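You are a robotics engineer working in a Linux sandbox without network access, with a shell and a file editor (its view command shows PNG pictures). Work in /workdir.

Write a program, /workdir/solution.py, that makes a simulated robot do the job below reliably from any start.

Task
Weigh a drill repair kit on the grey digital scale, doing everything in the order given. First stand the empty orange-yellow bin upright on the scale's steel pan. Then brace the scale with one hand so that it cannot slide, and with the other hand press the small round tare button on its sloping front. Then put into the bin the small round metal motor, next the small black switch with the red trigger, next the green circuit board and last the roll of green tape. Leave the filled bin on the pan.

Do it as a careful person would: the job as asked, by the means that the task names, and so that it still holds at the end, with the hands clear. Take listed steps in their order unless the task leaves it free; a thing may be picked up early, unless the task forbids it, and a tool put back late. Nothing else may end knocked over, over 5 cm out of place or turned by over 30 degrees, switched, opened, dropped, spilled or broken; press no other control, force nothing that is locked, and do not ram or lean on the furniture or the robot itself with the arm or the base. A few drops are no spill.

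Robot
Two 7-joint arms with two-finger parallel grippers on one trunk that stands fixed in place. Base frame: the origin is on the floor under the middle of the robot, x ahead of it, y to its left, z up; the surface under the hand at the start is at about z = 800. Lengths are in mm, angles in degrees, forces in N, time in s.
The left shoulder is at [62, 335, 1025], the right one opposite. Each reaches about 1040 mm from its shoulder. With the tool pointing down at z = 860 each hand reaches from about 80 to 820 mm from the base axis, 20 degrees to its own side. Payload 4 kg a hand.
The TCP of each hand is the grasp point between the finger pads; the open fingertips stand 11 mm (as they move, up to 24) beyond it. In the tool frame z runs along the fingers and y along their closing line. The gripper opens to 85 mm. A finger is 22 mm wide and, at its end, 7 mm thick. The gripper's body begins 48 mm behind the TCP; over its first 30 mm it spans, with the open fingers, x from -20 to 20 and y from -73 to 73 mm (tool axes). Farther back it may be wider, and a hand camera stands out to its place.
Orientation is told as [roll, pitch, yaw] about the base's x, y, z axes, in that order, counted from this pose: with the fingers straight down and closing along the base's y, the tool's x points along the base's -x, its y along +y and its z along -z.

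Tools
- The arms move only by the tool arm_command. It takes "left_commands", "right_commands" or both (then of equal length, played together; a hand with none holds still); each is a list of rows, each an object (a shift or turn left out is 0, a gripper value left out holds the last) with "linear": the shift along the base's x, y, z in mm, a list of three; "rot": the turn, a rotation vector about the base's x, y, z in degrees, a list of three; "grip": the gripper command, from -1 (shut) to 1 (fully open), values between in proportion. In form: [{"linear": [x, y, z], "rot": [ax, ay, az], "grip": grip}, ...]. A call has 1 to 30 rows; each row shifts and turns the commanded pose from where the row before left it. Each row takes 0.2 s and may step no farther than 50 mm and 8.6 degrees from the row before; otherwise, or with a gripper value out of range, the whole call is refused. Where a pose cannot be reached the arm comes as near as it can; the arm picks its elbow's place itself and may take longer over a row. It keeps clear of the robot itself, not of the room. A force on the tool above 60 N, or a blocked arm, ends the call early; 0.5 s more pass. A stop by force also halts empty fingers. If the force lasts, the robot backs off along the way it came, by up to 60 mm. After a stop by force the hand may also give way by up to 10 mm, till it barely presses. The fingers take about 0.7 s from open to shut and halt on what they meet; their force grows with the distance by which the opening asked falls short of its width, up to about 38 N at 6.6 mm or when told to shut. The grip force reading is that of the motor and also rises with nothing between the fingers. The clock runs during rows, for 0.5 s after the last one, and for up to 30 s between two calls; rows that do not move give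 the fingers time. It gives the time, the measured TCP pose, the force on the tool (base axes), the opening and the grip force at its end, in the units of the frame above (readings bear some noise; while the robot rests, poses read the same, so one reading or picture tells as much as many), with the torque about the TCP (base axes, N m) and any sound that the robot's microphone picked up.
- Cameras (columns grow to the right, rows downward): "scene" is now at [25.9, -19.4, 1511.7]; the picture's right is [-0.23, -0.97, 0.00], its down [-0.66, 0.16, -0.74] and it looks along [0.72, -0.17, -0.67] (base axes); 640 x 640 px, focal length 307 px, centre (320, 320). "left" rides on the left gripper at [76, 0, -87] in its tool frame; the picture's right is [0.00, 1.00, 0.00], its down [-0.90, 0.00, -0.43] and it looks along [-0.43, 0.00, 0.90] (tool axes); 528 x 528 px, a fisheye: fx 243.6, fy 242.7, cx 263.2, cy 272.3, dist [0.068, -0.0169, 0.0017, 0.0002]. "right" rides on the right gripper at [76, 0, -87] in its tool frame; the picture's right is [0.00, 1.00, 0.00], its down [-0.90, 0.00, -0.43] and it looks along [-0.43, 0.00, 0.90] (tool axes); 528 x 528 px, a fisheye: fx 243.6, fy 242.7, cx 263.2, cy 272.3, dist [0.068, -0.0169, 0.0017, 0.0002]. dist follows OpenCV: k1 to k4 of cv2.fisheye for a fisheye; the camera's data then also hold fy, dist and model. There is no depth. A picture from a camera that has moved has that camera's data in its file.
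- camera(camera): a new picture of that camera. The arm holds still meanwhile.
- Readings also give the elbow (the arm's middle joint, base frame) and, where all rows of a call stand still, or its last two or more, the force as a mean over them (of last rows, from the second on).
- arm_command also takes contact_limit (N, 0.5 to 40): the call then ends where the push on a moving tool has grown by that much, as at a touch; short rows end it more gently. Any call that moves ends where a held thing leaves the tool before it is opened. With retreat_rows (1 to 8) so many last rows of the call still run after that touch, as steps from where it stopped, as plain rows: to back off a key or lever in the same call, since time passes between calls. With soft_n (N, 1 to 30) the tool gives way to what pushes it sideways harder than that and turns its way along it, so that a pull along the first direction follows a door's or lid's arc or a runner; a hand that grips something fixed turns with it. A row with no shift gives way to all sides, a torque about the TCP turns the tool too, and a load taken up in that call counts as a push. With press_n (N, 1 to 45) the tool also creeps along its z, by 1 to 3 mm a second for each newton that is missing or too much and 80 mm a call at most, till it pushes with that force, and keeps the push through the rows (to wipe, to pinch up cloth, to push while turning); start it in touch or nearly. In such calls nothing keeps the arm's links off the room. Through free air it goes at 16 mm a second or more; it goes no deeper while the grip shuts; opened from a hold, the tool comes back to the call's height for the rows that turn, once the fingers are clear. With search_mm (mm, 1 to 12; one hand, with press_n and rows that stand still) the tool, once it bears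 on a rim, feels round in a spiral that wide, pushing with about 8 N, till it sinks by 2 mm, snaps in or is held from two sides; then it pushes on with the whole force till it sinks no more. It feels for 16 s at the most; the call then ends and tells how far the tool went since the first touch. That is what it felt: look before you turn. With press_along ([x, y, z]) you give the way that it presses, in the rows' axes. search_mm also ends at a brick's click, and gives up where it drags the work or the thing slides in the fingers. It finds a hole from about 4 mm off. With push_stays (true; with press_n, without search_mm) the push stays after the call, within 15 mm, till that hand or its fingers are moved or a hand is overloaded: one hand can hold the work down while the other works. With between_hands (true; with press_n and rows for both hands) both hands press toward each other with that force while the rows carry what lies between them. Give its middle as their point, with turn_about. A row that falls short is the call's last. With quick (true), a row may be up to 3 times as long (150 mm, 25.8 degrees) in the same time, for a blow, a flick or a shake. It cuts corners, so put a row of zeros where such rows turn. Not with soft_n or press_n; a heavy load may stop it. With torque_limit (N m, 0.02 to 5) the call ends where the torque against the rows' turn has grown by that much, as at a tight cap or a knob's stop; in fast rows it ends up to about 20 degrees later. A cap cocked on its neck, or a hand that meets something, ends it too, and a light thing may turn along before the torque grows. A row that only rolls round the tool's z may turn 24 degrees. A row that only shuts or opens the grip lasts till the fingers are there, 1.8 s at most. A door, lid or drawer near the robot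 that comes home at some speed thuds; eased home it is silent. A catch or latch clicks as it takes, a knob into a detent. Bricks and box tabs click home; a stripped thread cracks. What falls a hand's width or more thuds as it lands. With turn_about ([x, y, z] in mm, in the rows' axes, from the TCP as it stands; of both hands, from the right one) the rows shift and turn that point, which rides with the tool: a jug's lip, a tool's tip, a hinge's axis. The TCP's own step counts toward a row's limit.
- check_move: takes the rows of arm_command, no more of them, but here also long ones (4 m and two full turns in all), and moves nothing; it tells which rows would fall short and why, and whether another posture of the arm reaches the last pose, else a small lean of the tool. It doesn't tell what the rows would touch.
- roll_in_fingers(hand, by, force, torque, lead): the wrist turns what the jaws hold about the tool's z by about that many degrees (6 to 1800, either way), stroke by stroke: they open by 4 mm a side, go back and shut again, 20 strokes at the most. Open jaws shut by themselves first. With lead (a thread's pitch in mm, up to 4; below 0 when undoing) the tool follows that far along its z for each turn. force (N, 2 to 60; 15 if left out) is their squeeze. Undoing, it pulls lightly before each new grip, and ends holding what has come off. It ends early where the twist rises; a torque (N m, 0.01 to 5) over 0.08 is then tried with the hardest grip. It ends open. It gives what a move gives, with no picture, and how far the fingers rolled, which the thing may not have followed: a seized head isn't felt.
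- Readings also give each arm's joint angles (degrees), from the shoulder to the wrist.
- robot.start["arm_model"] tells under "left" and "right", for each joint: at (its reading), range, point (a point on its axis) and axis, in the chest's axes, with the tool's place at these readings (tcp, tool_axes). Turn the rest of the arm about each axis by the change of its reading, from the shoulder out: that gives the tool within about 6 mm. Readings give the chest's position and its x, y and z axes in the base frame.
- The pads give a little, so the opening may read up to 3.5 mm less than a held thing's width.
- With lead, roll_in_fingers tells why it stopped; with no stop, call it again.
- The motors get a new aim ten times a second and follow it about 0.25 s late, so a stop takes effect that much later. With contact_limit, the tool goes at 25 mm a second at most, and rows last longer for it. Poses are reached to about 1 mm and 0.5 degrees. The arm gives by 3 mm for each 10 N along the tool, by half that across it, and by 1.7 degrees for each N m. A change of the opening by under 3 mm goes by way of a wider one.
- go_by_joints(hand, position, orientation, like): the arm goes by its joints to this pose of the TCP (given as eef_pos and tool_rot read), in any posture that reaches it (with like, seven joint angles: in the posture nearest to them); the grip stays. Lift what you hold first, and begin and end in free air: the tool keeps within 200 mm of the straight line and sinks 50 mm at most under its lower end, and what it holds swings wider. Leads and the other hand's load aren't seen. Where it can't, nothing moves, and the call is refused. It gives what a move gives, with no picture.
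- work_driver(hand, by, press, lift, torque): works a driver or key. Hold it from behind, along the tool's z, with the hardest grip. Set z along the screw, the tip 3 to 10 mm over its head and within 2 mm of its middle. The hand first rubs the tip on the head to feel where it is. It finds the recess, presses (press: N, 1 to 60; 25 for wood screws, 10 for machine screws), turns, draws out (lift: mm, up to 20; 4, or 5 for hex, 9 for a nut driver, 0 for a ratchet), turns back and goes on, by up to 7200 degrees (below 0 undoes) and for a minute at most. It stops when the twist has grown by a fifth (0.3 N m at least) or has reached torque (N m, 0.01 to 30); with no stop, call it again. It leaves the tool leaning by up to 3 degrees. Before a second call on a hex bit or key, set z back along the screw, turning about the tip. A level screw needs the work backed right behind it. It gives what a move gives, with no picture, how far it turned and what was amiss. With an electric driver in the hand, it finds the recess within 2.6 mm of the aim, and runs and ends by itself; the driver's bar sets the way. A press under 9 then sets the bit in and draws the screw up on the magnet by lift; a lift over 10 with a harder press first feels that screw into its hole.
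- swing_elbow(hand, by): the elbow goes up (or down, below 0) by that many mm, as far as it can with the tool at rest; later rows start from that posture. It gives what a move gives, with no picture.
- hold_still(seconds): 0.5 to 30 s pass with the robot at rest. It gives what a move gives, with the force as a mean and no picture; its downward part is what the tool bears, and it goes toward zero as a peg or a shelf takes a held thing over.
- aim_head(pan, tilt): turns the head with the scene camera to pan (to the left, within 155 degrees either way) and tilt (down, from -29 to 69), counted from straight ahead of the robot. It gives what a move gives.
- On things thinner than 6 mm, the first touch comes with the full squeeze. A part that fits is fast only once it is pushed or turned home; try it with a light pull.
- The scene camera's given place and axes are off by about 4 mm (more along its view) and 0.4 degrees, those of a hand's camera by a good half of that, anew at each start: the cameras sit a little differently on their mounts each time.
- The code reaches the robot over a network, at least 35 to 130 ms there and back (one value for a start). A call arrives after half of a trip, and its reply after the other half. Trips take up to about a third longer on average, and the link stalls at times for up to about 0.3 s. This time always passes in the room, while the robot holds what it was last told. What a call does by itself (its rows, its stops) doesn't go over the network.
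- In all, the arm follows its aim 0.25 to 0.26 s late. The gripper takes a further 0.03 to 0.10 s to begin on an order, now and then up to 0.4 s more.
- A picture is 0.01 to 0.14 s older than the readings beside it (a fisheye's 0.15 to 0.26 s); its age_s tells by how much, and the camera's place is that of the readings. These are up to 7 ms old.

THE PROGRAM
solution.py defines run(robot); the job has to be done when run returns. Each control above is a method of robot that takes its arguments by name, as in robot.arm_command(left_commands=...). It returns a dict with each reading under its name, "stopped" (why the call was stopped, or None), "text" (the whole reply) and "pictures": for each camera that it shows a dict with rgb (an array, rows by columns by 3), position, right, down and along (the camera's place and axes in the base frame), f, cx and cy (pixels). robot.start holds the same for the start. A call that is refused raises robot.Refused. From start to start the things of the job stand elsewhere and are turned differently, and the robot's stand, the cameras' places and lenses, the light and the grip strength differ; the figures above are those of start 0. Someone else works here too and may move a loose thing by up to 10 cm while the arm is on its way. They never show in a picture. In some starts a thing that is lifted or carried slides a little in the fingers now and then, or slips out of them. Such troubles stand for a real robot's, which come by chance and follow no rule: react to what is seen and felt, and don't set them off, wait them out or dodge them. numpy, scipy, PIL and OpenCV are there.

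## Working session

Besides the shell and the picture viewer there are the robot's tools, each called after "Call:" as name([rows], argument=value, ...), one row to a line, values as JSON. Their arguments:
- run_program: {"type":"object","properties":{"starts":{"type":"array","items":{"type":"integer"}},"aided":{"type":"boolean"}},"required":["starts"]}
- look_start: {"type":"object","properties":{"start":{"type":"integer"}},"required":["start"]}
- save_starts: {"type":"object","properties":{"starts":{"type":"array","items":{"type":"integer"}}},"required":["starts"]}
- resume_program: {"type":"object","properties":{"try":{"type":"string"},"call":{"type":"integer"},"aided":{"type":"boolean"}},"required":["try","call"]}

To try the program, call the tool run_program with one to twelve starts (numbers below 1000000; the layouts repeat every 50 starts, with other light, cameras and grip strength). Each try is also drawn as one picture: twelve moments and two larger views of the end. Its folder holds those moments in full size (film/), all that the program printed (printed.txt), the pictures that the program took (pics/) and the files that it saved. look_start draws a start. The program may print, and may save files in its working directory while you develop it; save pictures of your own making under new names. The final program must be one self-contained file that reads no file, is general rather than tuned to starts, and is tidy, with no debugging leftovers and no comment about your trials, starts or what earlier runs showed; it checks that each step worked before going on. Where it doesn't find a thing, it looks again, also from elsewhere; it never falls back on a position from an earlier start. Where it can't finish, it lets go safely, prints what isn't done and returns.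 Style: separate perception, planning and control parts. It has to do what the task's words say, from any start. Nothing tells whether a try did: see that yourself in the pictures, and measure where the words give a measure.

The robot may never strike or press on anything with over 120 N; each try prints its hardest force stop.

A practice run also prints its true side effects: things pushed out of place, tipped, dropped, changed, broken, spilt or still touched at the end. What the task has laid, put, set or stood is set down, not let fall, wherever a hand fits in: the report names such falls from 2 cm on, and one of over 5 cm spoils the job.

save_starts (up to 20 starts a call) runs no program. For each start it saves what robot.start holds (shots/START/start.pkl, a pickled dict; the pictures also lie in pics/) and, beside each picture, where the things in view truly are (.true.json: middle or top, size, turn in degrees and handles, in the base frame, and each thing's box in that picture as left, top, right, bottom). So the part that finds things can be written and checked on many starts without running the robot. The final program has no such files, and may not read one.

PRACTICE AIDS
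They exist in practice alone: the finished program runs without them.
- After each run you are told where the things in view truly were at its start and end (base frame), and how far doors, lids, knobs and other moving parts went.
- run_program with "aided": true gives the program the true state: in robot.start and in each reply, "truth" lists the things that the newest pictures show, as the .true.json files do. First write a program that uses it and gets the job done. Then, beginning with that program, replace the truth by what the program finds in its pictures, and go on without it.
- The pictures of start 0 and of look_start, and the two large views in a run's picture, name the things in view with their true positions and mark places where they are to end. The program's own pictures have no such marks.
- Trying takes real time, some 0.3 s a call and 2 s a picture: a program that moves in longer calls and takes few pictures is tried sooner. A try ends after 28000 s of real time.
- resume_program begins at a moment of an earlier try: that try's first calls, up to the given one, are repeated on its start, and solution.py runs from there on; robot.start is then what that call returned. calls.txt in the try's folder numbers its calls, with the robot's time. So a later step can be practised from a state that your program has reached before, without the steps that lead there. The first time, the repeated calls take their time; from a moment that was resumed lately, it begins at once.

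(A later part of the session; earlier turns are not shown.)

View /workdir/runs/026_start327/film.png

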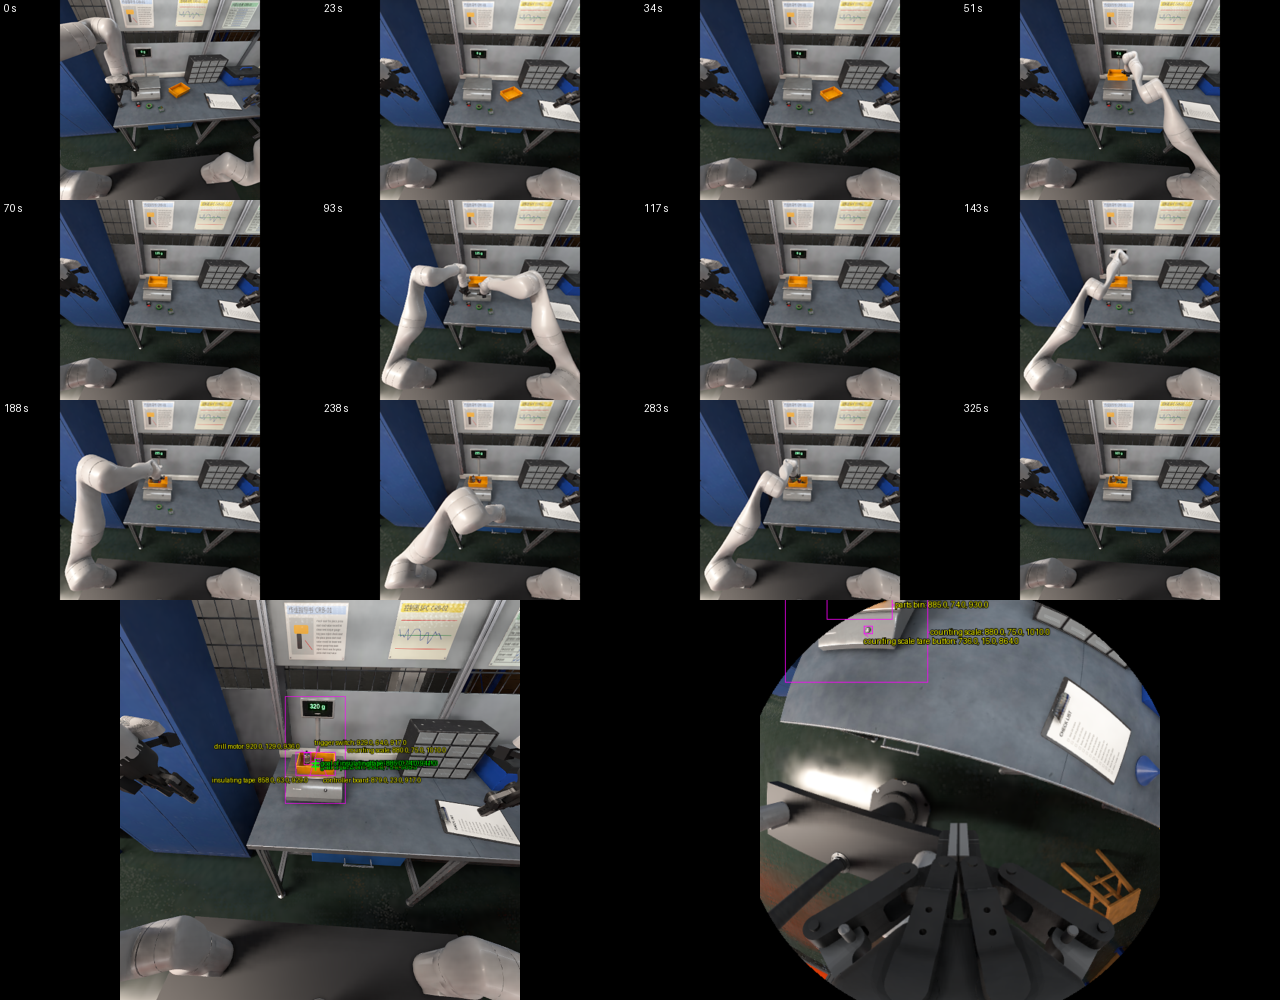

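```bash
cd /workdir; sed -n 420,900p solution.py
```

```text
            for i, j in peaks_of(best)[:5]]


def fit(picture, guess, reach, bench, swing=180.0):
    """Matches a shape near a guess, turned by up to `swing` either way: coarsely and, if that is promising, finely."""
    size = size_of(guess.shape)
    fine = max(size / 90, 0.6 * picture.pixel_size(guess.at), 0.8)
    coarse = max(fine, size / 30, min(size / 12, 2.5))
    swing = min(swing, guess.shape.period / 2)
    step = min(np.degrees(2.8 * coarse / size), swing)
    turns = np.linspace(-swing, swing, 2 * int(np.ceil(swing / step)) + 1) if swing else [0.0]
    found = matches(picture, guess, reach, turns, coarse, bench)[0]
    for grain, share in ((coarse, 0.33), (fine, 0.11)):
        if found.score > 0.25:
            found = matches(picture, found, 3.5 * grain, np.unique(step * share * np.arange(-2, 3)), grain, bench)[0]
    return found


def telling_colours(shape):
    return TELLING & {block.top for block in shape.looks}


def coloured_places(picture, shape, middle, radius, bench):
    """Guesses within `radius` of a point on a level surface: where the shape's colours meet, the best first."""
    size, colours = size_of(shape), telling_colours(shape)
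    grain = max(3.0, size / 12)
    rgb, seen = picture.from_above(middle + 0.7 * shape.face * UP, radius + size, grain)
    maps = material_maps(rgb, bench, np.zeros_like(seen), 1.0)
    presence = np.prod([blurred(maps[name] * seen, 0.5 * size / grain) for name in colours], axis=0) ** (1 / len(colours))
    if shape is not BIN:
        presence -= blurred(presence, size / grain)
    shifts = [grain * (peak - len(presence) // 2) for peak in peaks_of(presence)[:200] if presence[tuple(peak)] > 0.01]
    return [Thing(shape, middle + [*shift, 0.0], 0.0) for shift in shifts if np.hypot(*shift) < radius]


def outlined_places(picture, shape, middle, radius, bench):
    """Guesses for a shape without a telling colour: its matches all over the surface, the best first."""
    reach = max(0.14 * (picture.eye[2] - middle[2] - shape.face), 20.0)
    steps = 2 * reach * np.arange(-np.ceil(radius / reach / 2), np.ceil(radius / reach / 2) + 1)
    turns = [0.0] if shape.period <= 90 else np.arange(0.0, shape.period, 30.0)
    tiles = [middle + [x, y, 0.0] for x, y in itertools.product(steps, steps) if np.hypot(x, y) < radius + reach / 2]
    found = [thing for tile in tiles if picture.faces(tile) for thing in
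             matches(picture, Thing(shape, tile, 0.0), reach + 3, turns, max(2.5, picture.pixel_size(tile)), bench)]
    return sorted(found, key=lambda thing: -thing.score)


def covers(thing, point, margin=0.0):
    """Whether a point lies over or under a thing, give or take a margin."""
    return any(beside(np.asarray(point)[None], prism)[0][0] < margin for prism in thing.prisms())


def may_rest(picture, guess, scale, others):
    """Whether a thing could be seen resting at this place on the pan or the bench, where nothing like it is known."""
    colours = telling_colours(guess.shape)
    alike = [thing for thing in others if not colours or colours & telling_colours(thing.shape)]
    if not picture.shows(guess) or any(covers(thing, guess.at) for thing in alike if thing.on_bench() == guess.on_bench()):
        return False
    if not guess.on_bench():
        return bool(np.all(np.abs(scale.to_own(guess.at)[:2]) < PAN_HALF + 40))
    sight = [picture.cast(guess.at + 15 * UP, TABLE + height) for height in (15, 50, PAN_HEIGHT)]
    leaning = -70.0 if guess.shape is BIN else 0.0
    return guess.at[0] > 150 and scale.to_own(guess.at)[0] < 330 and not any(covers(scale, point, leaning) for point in sight)


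def best_of(things, share=1.0):
    """The best of the matches that reach this share of the score that is enough, or None."""
    return max((thing for thing in things if thing and thing.score > (GREY_FOUND if thing.shape is MOTOR else share * FOUND)),
               key=lambda thing: thing.score, default=None)


def find(picture, shapes, middle, radius, scale, others, share=1.0):
    """The thing within `radius` of a point on a level surface, resting in one of these shapes; or None."""
    bench, found = picture.bench_colour(middle, max(radius, 200.0)), []
    for shape in shapes:
        guesses = (coloured_places if telling_colours(shape) else outlined_places)(picture, shape, middle, radius, bench)
        for guess in itertools.islice((guess for guess in guesses if may_rest(picture, guess, scale, others)), 4):
            seen = fit(picture, guess, 0.8 * size_of(shape) + 8, bench)
            if may_rest(picture, seen, scale, others):
                found.append(seen)
                if seen.score > SURE:
                    return seen
    return best_of(found, share)


def find_in_place(picture, before):
    """The best match of a thing close to where it was."""
    seen = fit(picture, before, 18.0, picture.bench_colour(before.at, 200.0), 45.0 if is_round(before.shape) else 20.0)
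    return turned_least(seen, before)


def find_again(picture, before, shapes, scale, others, share=1.0):
    """A thing that was seen before: at its place, or else not far from it; or None."""
    seen = find_in_place(picture, before)
    seen = seen if seen.score > FOUND and distance_between(before, seen) < 5 else best_of([seen], share)
    rival = None if seen and seen.score > SURE else find(picture, shapes, before.at, 140.0, scale, others, share)
    return turned_least(rival, before) if rival and not (seen and seen.score > 0.92 * rival.score) else seen


def turned_least(seen, before):
    """Of the turns in which a thing looks the same, the one nearest to what it had before."""
    if seen.shape is not before.shape:
        return seen
    period = seen.shape.period
    turn = 0.0 if is_round(seen.shape) else (seen.yaw - before.yaw + period / 2) % period - period / 2
    return Thing(seen.shape, seen.at, before.yaw + turn, seen.score)


def distance_between(one, another):
    """How far a thing's outline has moved between two sightings."""
    if one.shape is not another.shape:
        return np.inf
    return np.linalg.norm(one.at - another.at) + np.radians(abs(wrap(one.yaw - another.yaw))) * size_of(one.shape) / 2


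def stands_still(picture, thing):
    """Whether a thing is still at its place, as far as a view of a part of it tells."""
    seen = find_in_place(picture, thing)
    return seen.score > 0.45 and distance_between(thing, seen) < 7


def find_newcomer(picture, bin_, contents):
    """The middle of a patch on the bin's floor that is neither bin, glare nor part of its known contents; or None."""
    grain, middle = 2.0, bin_.at + 12 * UP
    rgb, seen = picture.from_above(middle, 124.0, grain)
    strange = seen * (1 - material_maps(rgb, picture.bench_colour(bin_.at, 200.0), np.zeros_like(seen), 1.0)["orange"]) > 0.5
    cells = middle + grain * np.dstack([*np.indices(seen.shape) - len(seen) // 2, np.zeros_like(seen)])
    for height in (middle[2], bin_.at[2] + BIN_HEIGHT):
        strange &= np.all(np.abs(bin_.to_own(picture.cast(cells, height))[..., :2]) < BIN_HALF - 6, axis=-1)
    for thing in contents:
        known = draw(picture, thing, 124.0, grain, middle)[0]
        strange &= cv2.dilate(known, np.ones((7, 7), np.uint8)) == 0
    strange = cv2.morphologyEx(strange.astype(np.uint8), cv2.MORPH_OPEN, np.ones((5, 5), np.uint8))
    patches = cv2.connectedComponents(strange)[1]
    areas = grain ** 2 * np.bincount(patches[rgb[..., 0] < 235], minlength=2)[1:]
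    return cells[patches == 1 + areas.argmax()].mean(axis=0) - 9 * UP if areas.max() > 400 else None


def lit_digits(picture):
    """Patches of bright, greenish writing on a dark ground, each as its pixels; the clearest first."""
    rgb = picture.rgb.astype(np.float32)
    ground = cv2.morphologyEx(rgb[..., 1], cv2.MORPH_OPEN, np.ones((7, 7), np.uint8))
    greenish = blurred(rgb[..., 1] - (rgb[..., 0] + rgb[..., 2]) / 2, 1.5)
    lit = ((rgb[..., 1] > 1.8 * ground + 45) & (greenish > 5) & (picture.clear > 0)).astype(np.uint8)
    count, patches = cv2.connectedComponents(cv2.dilate(lit, np.ones((3, 7), np.uint8)))
    patches = [np.argwhere((patches == i) & (lit > 0)) for i in range(1, count)]
    return [patch[:, ::-1] for patch in sorted(patches, key=lambda patch: -greenish[tuple(patch.T)].sum()) if len(patch) > 8]


def find_scale(picture):
    """The scale, sought under each lit display that the head camera's picture shows; or None."""
    displays = []
    for patch in lit_digits(picture):
        display = picture.cast(picture.point_at(patch.mean(axis=0)), TABLE + DIGITS[2])
        displays += [display] if 550 < np.hypot(*display[:2]) < 1400 else []
    found = []
    for display, yaw in itertools.product(displays[:3], range(-60, 61, 20)):
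        guess = Thing(SCALE, display - turned(DIGITS, yaw), yaw)
        found += matches(picture, guess, 60.0, (-7, 0, 7), 7.0, picture.bench_colour(guess.at, 300.0))
    return find_scale_again(picture, max(found, key=lambda thing: thing.score), 20.0) if found else None


def find_scale_again(picture, before, reach):
    seen = fit(picture, before, reach, picture.bench_colour(before.at, 300.0), 5.0 + reach / 8)
    return seen if seen.score > SCALE_FOUND else None


def find_button(picture, scale):
    """How far the tare button is from where the scale's pose puts it; or None."""
    guess = Thing(KEY, scale.to_base([*BUTTON[:2], 0.0]), scale.yaw)
    seen = fit(picture, guess, 22.0, picture.bench_colour(guess.at, 200.0), 0.0)
    return seen.at - guess.at if seen.score > GREY_FOUND else None


def display_width(picture, scale):
    """The width of the writing on the scale's display, or None if it is not seen."""
    ends = picture.project(scale.to_base(DIGITS + np.outer([1, -1], [0.0, 50.0, 0.0])))
    along = ends[1] - ends[0]
    lit = [patch for patch in lit_digits(picture) if np.linalg.norm(patch.mean(axis=0) - ends.mean(axis=0)) < 0.5 * np.linalg.norm(along)]
    return 100.0 * np.ptp(np.vstack(lit) @ along) / (along @ along) if lit else None


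# =====================================================================================
# Planning: reach, clearance, grips, places and paths
# =====================================================================================

BARRED = 1e4
TIGHT, CRAMPED = 10.0, 45.0  # costs of a hold from which the hand may touch something, and no longer fits in
TILTS = (0, 10, 20, 27, 34, 41, 48, 55, -10, -20)
HOVER = 90.0
RELEASE_PLAY = 10.0
RELAY_GAIN = 16.0

# A way to hold a thing: the grip, the hand's heading in the thing's frame, its tilt and the opening to arrive with.
Hold = namedtuple("Hold", "hand grip turn tilt opening cost")


def home(hand):
    """Where a hand waits: out of the scene camera's view of the bench and looking down on it."""
    return ToolPose(np.array([330.0, 370.0 * SIDE[hand], 1200.0]), -15.0 * SIDE[hand], 15.0)


def other(hand):
    return HANDS[1 - HANDS.index(hand)]


def raised(pose, by):
    return pose._replace(at=pose.at + by * UP)


def above(value, limit):
    return np.maximum(value - limit, 0.0)


def posture(hand, pose):
    """Joint angles with the elbow up, and the places of elbow and wrist."""
    axes = tool_axes(pose.heading, pose.tilt)
    wrist = pose.at - HAND_LENGTH * axes[..., 2]
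    arm = wrist - shoulder(hand)
    span = np.clip(np.linalg.norm(arm, axis=-1, keepdims=True), UPPER_ARM - FOREARM + 1, UPPER_ARM + FOREARM - 0.1)
    hinge = unit(np.cross(UP, arm))
    along = (UPPER_ARM ** 2 - FOREARM ** 2 + span ** 2) / (2 * span)
    upper = unit(arm) * along + np.cross(unit(arm), hinge) * np.sqrt(UPPER_ARM ** 2 - along ** 2)
    fore, fingers = unit(arm - upper), axes[..., 2]
    bend = unit(np.cross(fore, fingers))

    def angle(start, end, about):
        return np.degrees(np.arctan2(np.sum(np.cross(start, end) * about, -1), np.sum(start * end, -1)))

    side = SIDE[hand]
    joints = [-side * np.degrees(np.arctan2(arm[..., 1], arm[..., 0])), angle(UP, unit(upper), hinge),
              0.0 * span[..., 0], angle(unit(upper), fore, hinge), side * angle(hinge, bend, fore),
              angle(fore, fingers, bend), side * angle(bend, -axes[..., 1], fingers)]
    return np.stack(joints, axis=-1), shoulder(hand) + upper, wrist


def strain(hand, pose):
    """How awkward a pose is; BARRED where the arm cannot reach it, swings out beside the bench or meets the other."""
    joints, _, wrist = posture(hand, pose)
    span = np.linalg.norm(wrist - shoulder(hand), axis=-1)
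    twist, bend, roll = np.abs(joints[..., 4]), joints[..., 5], np.abs(joints[..., 6])
    outward = SIDE[hand] * wrist[..., 1] - np.maximum(SIDE[hand] * pose.at[..., 1], 335.0)
    apart = np.min([np.linalg.norm((wrist - part)[..., :2], axis=-1) for part in (home(other(hand)).at, shoulder(other(hand)))], axis=0)
    cost = ((above(span, 700) / 18) ** 2 + (above(300, span) / 30) ** 2 + (above(twist, 50) / 30) ** 2
            + (above(30, bend) / 12) ** 2 + (above(bend, 100) / 8) ** 2 + (above(roll, 90) / 45) ** 2
            + (above(outward, 40) / 40) ** 2 + (above(np.abs(joints[..., 0]), 40) / 15) ** 2 + (above(260, apart) / 20) ** 2)
    barred = (span > 731) | (span < 256) | (twist > 125) | (bend > 113) | (roll > 166) | (outward > 110) | (apart < 185)
    return cost + BARRED * barred


def strain_with_hover(hand, pose):
    return np.maximum(strain(hand, pose), strain(hand, raised(pose, HOVER)))


def placed(balls, pose):
    """Balls of the tool frame in the base frame, for one pose or an array of them."""
    axes = tool_axes(pose.heading, pose.tilt)
    centres = np.asarray(pose.at)[..., None, :] + balls[:, :3] @ np.swapaxes(axes, -1, -2)
    return np.concatenate([centres, np.broadcast_to(balls[:, 3:], centres.shape[:-1] + (1,))], axis=-1)


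def beside(balls, prism):
    """How far the balls' centres are from a prism's outline (below 0 inside it), and its top's height next to them."""
    x, y, yaw, half_x, half_y, radius, rise, top = (prism[..., i, None] for i in range(8))
    dx, dy, cos, sin = balls[..., 0] - x, balls[..., 1] - y, np.cos(np.radians(yaw)), np.sin(np.radians(yaw))
    along = dx * cos + dy * sin
    u, v = np.abs(along) - (half_x - radius), np.abs(dy * cos - dx * sin) - (half_y - radius)
    flat = np.sqrt(np.maximum(u, 0) ** 2 + np.maximum(v, 0) ** 2) + np.minimum(np.maximum(u, v), 0) - radius
    return flat, (top + rise * np.clip(along - half_x, -2 * half_x, 0) if np.any(rise) else top)


def gap(balls, prism):
    """Least distance between a set of balls and a prism, which is taken to reach down to the floor."""
    flat, top = beside(balls, prism)
    over = balls[..., 2] - top
    distance = np.sqrt(np.maximum(flat, 0) ** 2 + np.maximum(over, 0) ** 2) + np.minimum(np.maximum(flat, over), 0)
    return np.min(distance - balls[..., 3], axis=-1)


def least_gap(balls, prisms):
    """Least distance from each set of balls to any of the prisms; beyond 30 mm it is not told apart."""
    flat = balls.reshape(-1, balls.shape[-2], 4)
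    low, high = flat.min(axis=0), flat.max(axis=0)
    sweep = np.column_stack([(low + high)[:, :2] / 2, low[:, 2], low[:, 3]])
    spread = np.linalg.norm((high - low)[:, :2], axis=1) / 2
    least = np.full(balls.shape[:-2], 30.0)
    for prism in prisms:
        away, top = beside(sweep, prism)[0] - spread, prism[7]
        near = np.maximum(away, sweep[:, 2] - top) - sweep[:, 3] < 30
        if near.any():
            least = np.minimum(least, gap(balls[..., near, :], prism))
    return least


def crowding(clearance):
    """Cost of passing something with so little room."""
    return (above(12.0, clearance) / 4) ** 2 + 2.5 * above(6.0, clearance) + 10 * above(1.0, clearance)


def footprint(shape):
    """The foot of a shape as balls without radius, in its own frame."""
    bulk = shape.bulk[0]
    ring, middle = bulk.rings()[0], np.array([bulk.x, bulk.y, 0.0])
    if bulk.form != "drum":
        ring = np.vstack([np.linspace(a, b, 6, endpoint=False) for a, b in zip(ring, np.roll(ring, 1, 0))])
    points = np.vstack([ring, (ring[::3] + middle) / 2, middle])
    return np.column_stack([points, np.zeros(len(points))])


def grip_pose(grip, turn, tilt, at, yaw):
    """The tool's pose that holds a thing standing at `at`, turned by `yaw`."""
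    lean = np.radians(tilt)[..., None]
    tip_height = grip.tips + 11.0 * np.abs(np.sin(lean))
    ahead = np.maximum(grip.z - tip_height, 0) * np.tan(lean) - tip_reach(grip.width) * np.sin(lean)
    own = [grip.x, grip.y, 0.0] + (tip_height + tip_reach(grip.width) * np.cos(lean)) * UP + ahead * level(turn)
    return ToolPose(at + turned(own, yaw), np.add(yaw, turn), tilt)


def holding(hold, thing):
    return grip_pose(hold.grip, hold.turn, hold.tilt, thing.at, thing.yaw)


def load_balls(hold, shape):
    """The foot of a held thing as balls in the tool frame."""
    pose, foot = grip_pose(hold.grip, hold.turn, hold.tilt, np.zeros(3), 0.0), footprint(shape)
    return np.column_stack([(foot[:, :3] - pose.at) @ tool_axes(pose.heading, pose.tilt), foot[:, 3]])


def back_of_bench(scale, things):
    """Prisms for what stands tall: the scale's mast, and whatever lies behind the things and beside the scale."""
    depth = max([20.0] + [scale.to_own(thing.to_base(footprint(thing.shape)[:, :3]))[:, 0].max() + 25
                          for thing in things if thing.on_bench()])
    return scale.prisms(MAST + [Block(depth + 200, -730, 200, 500, 0, 320), Block(400, 0, 200, 900, 0, 900)])


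def bench_front(scale):
    """A place on the bench in front of the scale."""
    return scale.to_base([-290.0, 0.0, 0.0])


def plan_scale_view(scale):
    """A hand and its pose for a close look at the scale."""
    views = [(hand, ToolPose(scale.to_base([-back, 0.0, 260.0]), scale.yaw + turn, 35.0), back / 200 + abs(turn) / 30)
             for hand in HANDS for back in (200.0, 260.0, 320.0) for turn in (-30.0, 0.0, 30.0)]
    return min(views, key=lambda view: strain(*view[:2]) + view[2])[:2]


def plan_bin_view(hand, bin_, heading, tilt):
    """A pose, much like the given one, from which the hand's camera sees the bin beyond the fingers."""
    over = bin_.at + (215 if bin_.on_bench() else 145) * UP
    views = [ToolPose(over + (nearer - 50 - 1.8 * tilt) * level(heading + turn), heading + turn, tilt)
             for nearer in (0.0, -30.0, 30.0, -60.0, 60.0, 100.0) for turn in (0.0, -25.0, 25.0)]
    return min(views, key=lambda view: above(strain(hand, view), 4.0))


def possible_holds(thing, obstacles, plays=(24.0, 13.0)):
    """The ways to pick a thing up, with either play of the fingers; of the turns about a round thing only the best."""
    holds = []
    for grip in thing.shape.grips:
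        around = obstacles
        if thing.shape is BIN:
            across = bin_walls(BIN_HEIGHT - 6, BIN_WALL)
            around = np.vstack([obstacles, thing.prisms(across[:2] if grip.heading == 0 else across[2:])])
        turns = np.arange(0.0, 360.0, 15.0) if grip.heading is None else np.array([0.0, 180.0]) + grip.heading
        turn, tilt = np.meshgrid(turns, TILTS)
        pose = grip_pose(grip, turn, tilt, thing.at, thing.yaw)
        openings = [min(grip.width + play, FULL_OPENING) for play in plays]
        room = np.array([1.5 * i + crowding(least_gap(placed(hand_balls(opening), pose), around))
                         for i, opening in enumerate(openings)])
        pinched = CRAMPED * (least_gap(placed(hand_balls(grip.width + 4), pose), around) < 0)
        shallow = (grip.tips - thing.shape.grips[0].tips) / 3
        for hand in HANDS:
            cost = room.min(axis=0) + pinched + shallow + strain_with_hover(hand, pose) + (tilt / 22) ** 2 + (tilt < 0)
            usable = cost < BARRED
            if grip.heading is None:
                usable &= np.arange(len(turns)) == cost.argmin(axis=1)[:, None]
            holds += [Hold(hand, grip, turn[i], tilt[i], openings[room.argmin(axis=0)[i]], cost[i])
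                      for i in zip(*np.nonzero(usable))]
    return sorted(holds, key=lambda hold: hold.cost)


def pan_margin(scale, at, yaw):
    """How far the corners of the bin, at one place or at many, stay inside the pan's edge."""
    corners = np.asarray(at)[..., None, :] + turned(BIN.bulk[0].rings()[0], np.asarray(yaw)[..., None])
    return (PAN_HALF - np.abs(scale.to_own(corners)[..., :2])).min(axis=(-1, -2))


def pan_places(scale):
    """Places for the bin wholly on the pan, each with the cost of filling it there."""
    yaws = np.concatenate([np.arange(-25.0, 26.0, 5.0) + 90, [-4.0, 0.0, 4.0]])
    x, y, yaw = (a.ravel() for a in np.meshgrid([0.0, -12.0, -24.0, -32.0], [-24.0, -12.0, 0.0, 12.0, 24.0], yaws))
    at, yaw = scale.to_base(np.column_stack([x, y, np.full(len(x), PAN_HEIGHT)])), yaw + scale.yaw
    margin = pan_margin(scale, at, yaw)
    filling = np.min([strain_with_hover(hand, ToolPose(at + 30 * UP + 15 * level(yaw + way), yaw + way, tilt))
                      + (tilt / 11) ** 2 for hand in HANDS for way in (-90, 90) for tilt in range(0, 50, 4)], axis=0)
    cost = filling + (np.hypot(x, y) / 25) ** 2 + (above(20.0, margin) / 6) ** 2
    keep = margin > 6
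    return np.tile(at[keep], (2, 1)), np.concatenate([yaw[keep], yaw[keep] + 180]), np.tile(cost[keep], 2)


def plan_bin(bin_, holds, scale):
    """The hold and the place on the pan that suit each other best, or None. A bin on the pan is turned little."""
    at, yaw, place_cost = pan_places(scale)
    if not bin_.on_bench():
        place_cost = place_cost + (wrap(yaw - bin_.yaw) / 15) ** 2
    best, best_cost = None, BARRED
    for hold in holds:
        if hold.cost + place_cost.min() > best_cost:
            break
        off_middle = abs(hold.grip.x if hold.grip.heading == 0 else hold.grip.y)
        pose = grip_pose(hold.grip, hold.turn, hold.tilt, at, yaw)
        cost = hold.cost + (off_middle / 25) ** 2 + place_cost + strain_with_hover(hold.hand, pose)
        if cost.min() < best_cost:
            cost = cost + crowding(least_gap(placed(hand_balls(30.0), pose), scale.prisms(MAST)) - 10)
            i = cost.argmin()
            if cost[i] < best_cost:
                best, best_cost = (hold, Thing(BIN, at[i], yaw[i])), cost[i]
    return best


def bin_reach(holds, bin_):
    """Headings of the hand over the bin, and the cost of each hold with each of them."""
    headings = bin_.yaw + np.arange(0.0, 360.0, 22.5)
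    askew = 1.5 * (np.arange(len(headings)) % 4 != 0)
    return headings, np.reshape([hold.cost + askew + strain_with_hover(hold.hand, grip_pose(
        hold.grip, hold.turn, hold.tilt, bin_.at, headings - hold.turn)) for hold in holds], (-1, len(headings)))


def plan_relay(part, holds, bin_, scale, obstacles):
    """For a part that no hold takes to the bin well: a hold and a better place on the bench; or None."""
    best, best_cost = None, bin_reach(holds, bin_)[1].min(initial=BARRED) - RELAY_GAIN
    start, front = np.array([*part.at[:2], TABLE]), bench_front(scale)
    for share, turn in itertools.product((0.0, 0.25, 0.5, 0.75, 1.0), np.arange(0.0, 360.0, 30.0)):
        place = Thing(part.shape, start + share * (front - start), part.yaw + turn)
        for hold in holds[:40:3]:
            cost = hold.cost + share + strain_with_hover(hold.hand, holding(hold, place))
            if cost < best_cost:
                balls = np.vstack([hand_balls(hold.opening), load_balls(hold, part.shape)])
                cost += crowding(least_gap(placed(balls, holding(hold, place)), obstacles) - 8)
                if cost < best_cost:
                    cost += bin_reach(possible_holds(place, obstacles), bin_)[1].min(initial=BARRED)
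                    if cost < best_cost:
                        best, best_cost = (hold, place), cost
                    break
    return best


class Spots:
    """The ways to set one part down in the bin, with the room that the part and the hand then take."""

    def __init__(self, shape, holds, bin_, obstacles):
        bulk = shape.bulk[0]
        spare = BIN_HALF - BIN_WALL - min(bulk.half_x, bulk.half_y) - 4.5
        x, y = np.meshgrid(*(np.linspace(-half, half, int(half / 2.8) + 1) for half in spare))
        grid = bin_.to_base(np.column_stack([x.ravel(), y.ravel(), np.full(x.size, BIN_WALL)]))
        ways, costs = [], []
        for hold, yaw in self.promising(holds, bin_):
            at = grid - turned([bulk.x, bulk.y, 0.0], yaw)
            pose = grip_pose(hold.grip, hold.turn, hold.tilt, at, yaw)
            balls = np.vstack([hand_balls(hold.grip.width + RELEASE_PLAY), load_balls(hold, shape)])
            clearance = least_gap(placed(balls, pose).astype(np.float32), obstacles.astype(np.float32))
            ways.append((hold, balls, at, yaw))
            costs.append(hold.cost + strain_with_hover(hold.hand, pose) + crowding(clearance))
        self.choices, self.cost, room = [], [], []
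        costs = np.reshape(costs, (len(ways), len(grid)))
        for place, ranking in enumerate(np.argsort(costs, axis=0)[:3].T):
            for way in ranking[costs[ranking, place] < min(costs.min(initial=BARRED) + 20, BARRED)]:
                hold, balls, at, yaw = ways[way]
                self.choices.append((hold, Thing(shape, at[place], yaw)))
                self.cost.append(costs[way, place])
                room.append(placed(balls, holding(*self.choices[-1])))
        self.cost, self.room = np.array(self.cost), np.array(room, np.float32)
        self.bodies = np.array([thing.prisms()[0] for _, thing in self.choices], np.float32)

    @staticmethod
    def promising(holds, bin_):
        """Pairs of a hold and the part's turn in the bin: for each heading of the hand, the best few."""
        headings, costs = bin_reach(holds, bin_)
        rank = np.argsort(np.argsort(costs, axis=0), axis=0)
        order = np.argsort((costs + 0.8 * rank).ravel())[:30]
        return [(holds[i], headings[j] - holds[i].turn) for i, j in zip(*np.unravel_index(order, costs.shape))
                if costs[i, j] < BARRED]
```

```bash
cd /workdir; sed -n 900,1320p solution.py
```

```text
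                if costs[i, j] < BARRED]


def plan_packing(spots, bin_):
    """One choice for each part, in their order, so that each hand clears the parts laid before."""
    known = {}

    def clash(part, rival, choice):
        if (part, rival, choice) not in known:
            clearance = (gap(spots[part].room, spots[rival].bodies[choice]) if rival < part
                         else gap(spots[rival].room[choice], spots[part].bodies))
            known[part, rival, choice] = crowding(clearance)
        return known[part, rival, choice]

    corners = bin_.to_base(BIN.bulk[0].rings()[0] * 0.6)[:, :2]
    parts, best, best_cost = range(len(spots)), None, np.inf
    for seeds in itertools.permutations(corners, len(spots)):
        chosen = [int(np.argmin(s.cost + np.linalg.norm(s.bodies[:, :2] - seed, axis=1))) for s, seed in zip(spots, seeds)]
        for _, part in itertools.product(range(5), parts):
            chosen[part] = int(np.argmin(spots[part].cost + sum(clash(part, r, chosen[r]) for r in parts if r != part)))
        cost = sum(spots[p].cost[chosen[p]] + sum(clash(p, r, chosen[r])[chosen[p]] for r in range(p)) for p in parts)
        if cost < best_cost:
            best, best_cost = chosen, cost
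    return [s.choices[i] for s, i in zip(spots, best)]


def touch_pose(point, direction, heading, tilt):
    """The pose in which the shut fingertips, coming along `direction`, meet a surface at `point`."""
    axes = tool_axes(heading, tilt)
    lean = direction @ axes
    corner = np.clip(lean[:2] / 0.35, -1, 1) * [9.0, 5.5]
    depth = np.abs(lean[:2]) @ ([11.0, 7.0] - np.abs(corner))
    return ToolPose(point - axes @ [*corner, tip_reach(0.0)] - depth * direction, heading, tilt)


def plan_drag(part, scale, obstacles):
    """For a part in a cramped place: a hand, the pose of its shut fingertips on the part and a roomier place; or None."""
    def room(place):
        return least_gap(np.column_stack([place.to_base(foot[:, :3]), foot[:, 3]]), obstacles)

    def cost_at(place):
        return (min([hold.cost for hold in possible_holds(place, obstacles)], default=BARRED)
                + np.linalg.norm(place.at - part.at) / 20 + np.linalg.norm(place.at - bench_front(scale)) / 20)

    foot, grip = footprint(part.shape), part.shape.grips[0]
    ways = [[Thing(part.shape, part.at + distance * level(heading), part.yaw) for distance in (20.0, 40.0, 60.0, 85.0)]
            for heading in np.arange(0.0, 360.0, 30.0)]
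    ends = [end for way in ways if min(map(room, way)) >= room(part) for end in way[1:]]
    place = min(ends, key=cost_at, default=None)
    if place is None:
        return None
    top, best, best_cost = part.to_base([grip.x, grip.y, part.shape.bulk[0].high]), None, CRAMPED
    for hand, heading, tilt in itertools.product(HANDS, np.arange(0.0, 360.0, 15.0), TILTS):
        start = touch_pose(top, -UP, heading, tilt)
        cost = (tilt / 15) ** 2 + max(strain_with_hover(hand, pose) + crowding(least_gap(placed(hand_balls(0.0), pose), obstacles))
                                      for pose in (start, start._replace(at=start.at + place.at - part.at)))
        if cost < best_cost:
            best, best_cost = (hand, start, place), cost
    return best


def arm_balls(hand, pose):
    """The shut hand and the forearm as balls in the base frame."""
    _, elbow, wrist = posture(hand, pose)
    forearm = np.column_stack([np.linspace(wrist, elbow, 6), np.full(6, 50.0)])
    return np.vstack([placed(hand_balls(0.0), pose), forearm])


def plan_tare(scale, obstacles):
    """The bracing hand with its pose on the housing, and the other hand's pose on the button; or None."""
    axis = turned(BUTTON_AXIS, scale.yaw)

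    def options(hand, points, wanted, weight):
        found = []
        for point, turn, tilt in itertools.product(points, range(-60, 61, 10), range(0, 64, 7)):
            pose = touch_pose(scale.to_base(point), axis, scale.yaw + turn, tilt)
            fingers = tool_axes(pose.heading, tilt)[:, 2]
            if fingers @ axis > np.cos(np.radians(42)):
                cost = (strain_with_hover(hand, pose) + weight * (1 - fingers @ wanted) + (turn / 40) ** 2
                        + crowding(least_gap(placed(hand_balls(0.0), pose), obstacles) - 6))
                found.append((cost, pose))
        return [option for option in sorted(found, key=lambda option: option[0])[:30] if option[0] < BARRED]

    best, best_cost = None, BARRED
    for hand in HANDS:
        rests = [slope_point(-172.0, y) for y in ((75.0, 110.0) if hand == "left" else (-125.0,))]
        presses = [(cost, pose, arm_balls(other(hand), pose)) for cost, pose in options(other(hand), [BUTTON], axis, 40)]
        for brace_cost, brace in options(hand, rests, -UP, 8):
            balls = arm_balls(hand, brace)[:, None]
            for press_cost, press, others in presses:
                if brace_cost + press_cost < best_cost:
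                    apart = np.linalg.norm(balls[..., :3] - others[:, :3], axis=-1) - balls[..., 3] - others[:, 3]
                    cost = brace_cost + press_cost + (above(60.0, apart.min()) / 12) ** 2
                    if cost < best_cost:
                        best, best_cost = (hand, brace, press), cost
    return best


def plan_path(hand, start, goal, balls, low, tall, keep_low):
    """Poses from start to goal: the wrist swings about the shoulder, over what is low and short of what is tall."""
    ends = []
    for pose in (start, goal):
        arm = posture(hand, pose)[2] - shoulder(hand)
        swing = np.degrees(np.arctan2(arm[1], arm[0]))
        ends.append([swing, np.hypot(*arm[:2]), wrap(pose.heading - swing), pose.tilt, pose.at[2]])
    share = np.linspace(0.0, 1.0, 41)
    swing, radius, turn, tilt, height = (np.array(ends[0]) + share[:, None] * np.subtract(ends[1], ends[0])).T
    if keep_low:
        height[1:-1] = height.min()
    paths = []
    for pull_in in (0.0, 60.0, 120.0, 200.0):
        reach = radius - np.minimum(pull_in * np.sin(np.pi * share), above(radius, 260.0))
        at = shoulder(hand) + reach[:, None] * level(swing) + HAND_LENGTH * tool_axes(swing + turn, tilt)[..., 2]
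        at[:, 2] = height
        room = placed(balls, ToolPose(at, swing + turn, tilt))
        floor = np.full(room.shape[:2], TABLE)
        for prism in low:
            flat, top = beside(room, prism)
            floor = np.where(flat - room[..., 3] < 22, np.maximum(floor, top), floor)
        needed = height + above(floor + 26, room[..., 2] - room[..., 3]).max(axis=1)
        travelled = np.concatenate([[0.0], np.cumsum(np.linalg.norm(np.diff(at[:, :2], axis=0), axis=1))])
        needed = (needed - 1.2 * above(np.abs(travelled[:, None] - travelled), 12.0)).max(axis=1)
        at[:, 2] = np.minimum(np.maximum.accumulate(needed), np.maximum.accumulate(needed[::-1])[::-1])
        clearance = least_gap(placed(balls, ToolPose(at, swing + turn, tilt)), tall)
        paths.append((min(clearance.min(), 25.0, clearance[0] - 3, clearance[-1] - 3), -pull_in, at))
    at = max(paths, key=lambda path: path[:2])[2]
    arm = posture(hand, ToolPose(at, swing + turn, tilt))[2] - shoulder(hand)
    at[1:] -= (above(np.linalg.norm(arm, axis=1), 729.0)[:, None] * level(swing))[1:]
    return [ToolPose(*pose) for pose in zip(at, swing + turn, tilt)] + [goal]


# =====================================================================================
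# Control: moves, guarded moves, grips and pushes
# =====================================================================================

FINGERS_DOWN = np.diag([-1.0, 1.0, -1.0])
ROWS_PER_CALL = 30


class Arms:
    """Both arms, with their newest readings."""

    def __init__(self, robot):
        self.robot, self.reading, self.clicks, self.head = robot, robot.start, 0, None

    def read(self, hand, name):
        return np.array(self.reading[f"{hand}_{name}"], float)

    def axes(self, hand):
        return Rotation.from_euler("xyz", self.read(hand, "tool_rot"), degrees=True).as_matrix() @ FINGERS_DOWN

    def pose(self, hand):
        x, y, z = self.axes(hand).T
        return ToolPose(self.read(hand, "eef_pos"), np.degrees(np.arctan2(y[0], -y[1])), np.degrees(np.arctan2(x[2], -z[2])))

    def opening(self, hand):
        return float(self.read(hand, "opening"))

    def balls(self):
        """The room that the hands and arms take, as balls in the base frame."""
        balls = []
        for hand in HANDS:
            pose = self.pose(hand)
            arm = np.linspace([*posture(hand, pose)[2], 48.0], [*self.read(hand, "elbow"), 50.0], 8)
            balls += [placed(hand_balls(self.opening(hand)), pose), arm, np.linspace(arm[-1], [*shoulder(hand), 75.0], 10)]
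        return np.vstack(balls)

    def is_at(self, hand, pose, within=6.0):
        askew = Rotation.from_matrix(tool_axes(pose.heading, pose.tilt) @ self.axes(hand).T).magnitude()
        return np.linalg.norm(self.read(hand, "eef_pos") - pose.at) < within and np.degrees(askew) < within / 2

    def command(self, hand, rows, **options):
        """Plays the rows; tells whether they ran to their end."""
        for first in range(0, len(rows), ROWS_PER_CALL):
            self.reading = self.robot.arm_command(**{f"{hand}_commands": rows[first:first + ROWS_PER_CALL]}, **options)
            self.clicks += "heard: click" in self.reading["text"]
            if self.reading["stopped"]:
                return False
        return True

    def rows(self, hand, poses, step):
        """Rows through the poses, of `step` mm at most, that ease in and out."""
        places = np.array([self.read(hand, "eef_pos")] + [pose.at for pose in poses])
        turns = Rotation.from_matrix([self.axes(hand)] + [tool_axes(pose.heading, pose.tilt) for pose in poses])
        effort = np.maximum(np.linalg.norm(np.diff(places, axis=0), axis=1) / step,
                            np.degrees((turns[1:] * turns[:-1].inv()).magnitude()) / min(8.0, step / 4.5))
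        effort = np.concatenate([[0.0], np.cumsum(effort + 1e-6)])
        full = int(np.ceil(effort[-1]))
        shares = np.cumsum([0.0, 0.5] + [1.0] * (full - 1) + [0.5]) / full
        marks = np.minimum(shares * effort[-1], effort[-1])
        shifts = np.diff(np.column_stack([np.interp(marks, effort, places[:, i]) for i in range(3)]), axis=0)
        turns = Slerp(effort, turns)(marks)
        return [{"linear": shift.tolist(), "rot": turn.tolist()}
                for shift, turn in zip(shifts, (turns[1:] * turns[:-1].inv()).as_rotvec(degrees=True))]

    def follow(self, hand, poses, step=40.0):
        """Goes through the poses in free air; tells whether the hand got there."""
        return self.command(hand, self.rows(hand, poses, step)) and self.is_at(hand, poses[-1])

    def feel_toward(self, hand, place, force):
        """Goes straight toward a place, slowly; tells whether it met something on the way."""
        way = place - self.read(hand, "eef_pos")
        count = int(np.ceil(np.linalg.norm(way) / 3.5))
        return not self.command(hand, [{"linear": (way / count).tolist()}] * count, contact_limit=force)

    def shift(self, hand, way, step=20.0):
        count = int(np.ceil(np.linalg.norm(way) / step))
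        self.command(hand, [{"linear": (way / count).tolist()}] * count)

    def push(self, hand, direction, force, seconds, keep=False):
        """Pushes along a direction, from a touch, and gives the force felt; with `keep` the push stays on."""
        self.command(hand, [{}] * int(seconds / 0.2), press_n=force, press_along=direction.tolist(), push_stays=keep)
        return self.force_along(hand, direction)

    def draw_along(self, hand, way, force):
        """Goes a level way, slowly, while pressing down on what the fingertips touch."""
        count = int(np.ceil(np.linalg.norm(way) / 4.0))
        self.command(hand, [{}] * 4 + [{"linear": (way / count).tolist()}] * count, press_n=force, press_along=(-UP).tolist())

    def force_along(self, hand, direction):
        return -float(self.read(hand, "ft_force") @ direction)

    def set_opening(self, hand, opening):
        self.command(hand, [{"grip": float(np.clip(2 * opening / FULL_OPENING - 1, -1, 1))}])

    def grips(self, hand, width):
        """Whether the shut fingers have something of about this width between them."""
        return abs(self.opening(hand) - width) < min(7.0, 0.65 * width)

    def has_lost_load(self, hand):
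        return self.opening(hand) < 1.1 or "left the tool" in (self.reading["stopped"] or "")

    def wait(self, seconds):
        self.reading = self.robot.hold_still(seconds=seconds)

    def picture(self, camera):
        return Picture(self.robot.camera(camera=camera)["pictures"][camera], self.balls())

    def aim_head(self, pan, tilt):
        if self.head != (pan, tilt):
            self.reading, self.head = self.robot.aim_head(pan=pan, tilt=tilt), (pan, tilt)

    def go_by_joints(self, hand, pose):
        """Goes to a pose in free air and ends with the elbow up; tells whether the arm could."""
        turn = Rotation.from_matrix(tool_axes(pose.heading, pose.tilt) @ FINGERS_DOWN).as_euler("xyz", degrees=True)
        try:
            self.reading = self.robot.go_by_joints(hand=hand, position=pose.at.tolist(), orientation=turn.tolist(),
                                                   like=posture(hand, pose)[0].tolist())
        except self.robot.Refused:
            return False
        return self.is_at(hand, pose)

    def elbow_sag(self, hand):
        return posture(hand, self.pose(hand))[1][2] - self.read(hand, "elbow")[2]

    def raise_elbow(self, hand):
        """Brings back an elbow that has drifted sideways."""
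        if self.elbow_sag(hand) > 45:
            self.reading = self.robot.swing_elbow(hand=hand, by=float(self.elbow_sag(hand)))


# =====================================================================================
# The job: what is known of the bench, how things are handled, and the steps in their order
# =====================================================================================

ATTEMPTS, COLLISIONS = 8, 2  # after so many of either, a step is given up
HEAD_VIEWS = ((3.0, 45.0), (25.0, 50.0), (-25.0, 50.0))
LOOKOUTS = (("left", (480.0, 320.0)), ("right", (480.0, -300.0)), ("left", (520.0, 40.0)))
BENCH_MIDDLE, BENCH_RADIUS = np.array([560.0, 50.0, TABLE]), 680.0
BRACE_FORCE, BUTTON_FORCE, DRAG_FORCE = 15.0, 8.0, 4.0
LEVELLING_FORCE = 12.0  # turns a bin that hangs askew in the fingers till it stands flat
SAG = 45.0  # how much lower a thing may hang that is not held as planned

# What a hand carries: how it is held, where it was taken from, the opening it was gripped with and how far it may sag.
Load = namedtuple("Load", "hold origin width sag")


class Setback(Exception):
    """An attempt has failed; the step may be tried again."""


class Collision(Setback):
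    """An arm has met something in what was taken for free air."""


class Bench:
    """Where the scale and the resting things were last seen."""

    def __init__(self):
        self.scale = self.scale_from_head = None
        self.things, self.sightings, self.first_views = {}, [], {}
        self.missing, self.fallen, self.dropped = set(SHAPES), set(), set()

    def note(self, thing):
        """Takes down a thing's place; what lies in the bin goes with it."""
        name = thing.shape.name
        for part in self.contents() if name == "bin" else ():
            self.things[part.shape.name] = part.moved_with(self.things[name], thing)
        self.things[name] = thing
        self.missing.discard(name)
        if name not in self.fallen:
            self.sightings.append(thing)

    def take(self, name):
        self.missing.add(name)
        return self.things.pop(name)

    def lose(self, name):
        """Takes down that a thing has to be sought and may have tumbled."""
        self.missing.add(name)
        self.fallen.add(name)

    def shapes(self, name):
        return SHAPES[name] if name in self.fallen else SHAPES[name][:1]

    def neighbours(self, name):
        """The things on which this one cannot lie."""
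        return [thing for key, thing in self.things.items()
                if key != name and (thing.on_bench() or "bin" not in (key, name))]

    def contents(self):
        """The parts that lie in the bin on the pan."""
        bin_ = self.things.get("bin")
        return [thing for name, thing in self.things.items()
                if name != "bin" and bin_ and not thing.on_bench() and covers(bin_, thing.at)]

    def may_lean(self, name):
        """Whether this is the bin, and it has fallen where it may rest partly on the scale or on a part."""
        thing = self.things[name]
        return name == "bin" and name in self.dropped and thing.on_bench() and (
            covers(self.scale, thing.at, 130.0) or any(covers(thing, part.at, 45.0) for part in self.neighbours(name)))

    def low(self, but=(), over_bin=0.0):
        walls = bin_walls(BIN_HEIGHT + over_bin, BIN_WALL)
        return np.vstack([self.scale.prisms()] + [thing.prisms(walls if name == "bin" else None)
                                                  for name, thing in self.things.items() if name not in but])

    def tall(self):
        return back_of_bench(self.scale, self.sightings)

    def obstacles(self, but=()):
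        return np.vstack([self.low(but), self.tall()])

    def seek(self, picture, name):
        """Looks for a thing all over the bench and the pan; tells whether it is seen.

        Clutter is easily taken for a tumbled thing, so on the bench that is sought only where something has changed.
        """
        shapes, share = (SHAPES[name], LENIENT) if picture.only_changes else (SHAPES[name][:1], 1.0)
        others, pan = self.neighbours(name), self.scale.at + PAN_HEIGHT * UP
        seen = best_of([find(picture, shapes, BENCH_MIDDLE, BENCH_RADIUS, self.scale, others, share),
                        find(picture, self.shapes(name), pan, 190.0, self.scale, others)], share)
        if seen is None or (picture.only_changes and least_gap(np.append(seen.at, 0.0)[None], self.tall()) < 0):
            return False
        self.fallen |= {name} if picture.only_changes else set()
        self.note(turned_least(seen, self.things.get(name, seen)))
        return True

    def review(self, picture, name):
        """Looks at a thing again, and at all that lies in it; gives how far it has moved."""
        before, share = self.things[name], LENIENT if name in self.fallen else 1.0
        seen = find_again(picture, before, self.shapes(name), self.scale, self.neighbours(name), share)
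        if seen is None:
            self.missing.add(name)
            raise Setback(f"the {name} is no longer where it was")
        self.note(seen)
        for part in self.contents() if name == "bin" else ():
            self.note(best_of([find_in_place(picture, part)]) or part)
        return distance_between(before, seen)

    def review_scale(self, picture):
        """Compares the scale in a picture of the head camera with the one before; tells whether it has clearly moved."""
        seen = find_scale_again(picture, self.scale_from_head, 120.0)
        moved = seen and seen.score > FOUND and distance_between(self.scale_from_head, seen) > 9
        if moved:
            self.scale, self.scale_from_head = self.scale.moved_with(self.scale_from_head, seen), seen
        return moved


class Handler:
    """Moves the hands among the things, searches, picks up and sets down, checking each move."""

    def __init__(self, arms, bench):
        self.arms, self.bench = arms, bench
        self.load, self.failed_poses = None, []

    def go(self, hand, goal):
        """Takes a hand, and what it holds, to a pose by a clear path."""
        loaded = self.load and self.load.hold.hand == hand
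        balls = hand_balls(self.arms.opening(hand))
        if loaded:
            balls = np.vstack([balls, load_balls(self.load.hold, self.load.origin.shape) + [0, 0, 0, self.load.sag]])
        low = self.bench.low(over_bin=SAG / 2 if loaded else 0.0)
        for _ in range(2):
            path = plan_path(hand, self.arms.pose(hand), goal, balls, low, self.bench.tall(), keep_low=loaded)
            there = self.arms.follow(hand, path, 28.0 if loaded else 40.0)
            stopped = self.arms.reading["stopped"]
            self.check_load()
            if stopped:
                break
            self.arms.raise_elbow(hand)
            if there:
                return
        self.failed_poses.append((hand, goal))
        raise Collision(f"the {hand} arm has met something on its way") if stopped else Setback(f"the {hand} arm falls short")

    def park(self, hands=HANDS):
        for hand in hands:
            if not self.arms.is_at(hand, home(hand), within=15.0):
                self.go(hand, home(hand))
                if np.abs(self.arms.read(hand, "joint angles") - posture(hand, home(hand))[0]).max() > 35:
                    self.arms.go_by_joints(hand, home(hand))

    def travel(self, hand, goal, opening):
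        """Takes an empty hand to a pose, with the other one out of its way."""
        self.park([other(hand)])
        if abs(self.arms.opening(hand) - opening) > 1.5:
            self.arms.set_opening(hand, opening)
        self.go(hand, goal)

    def views(self):
```

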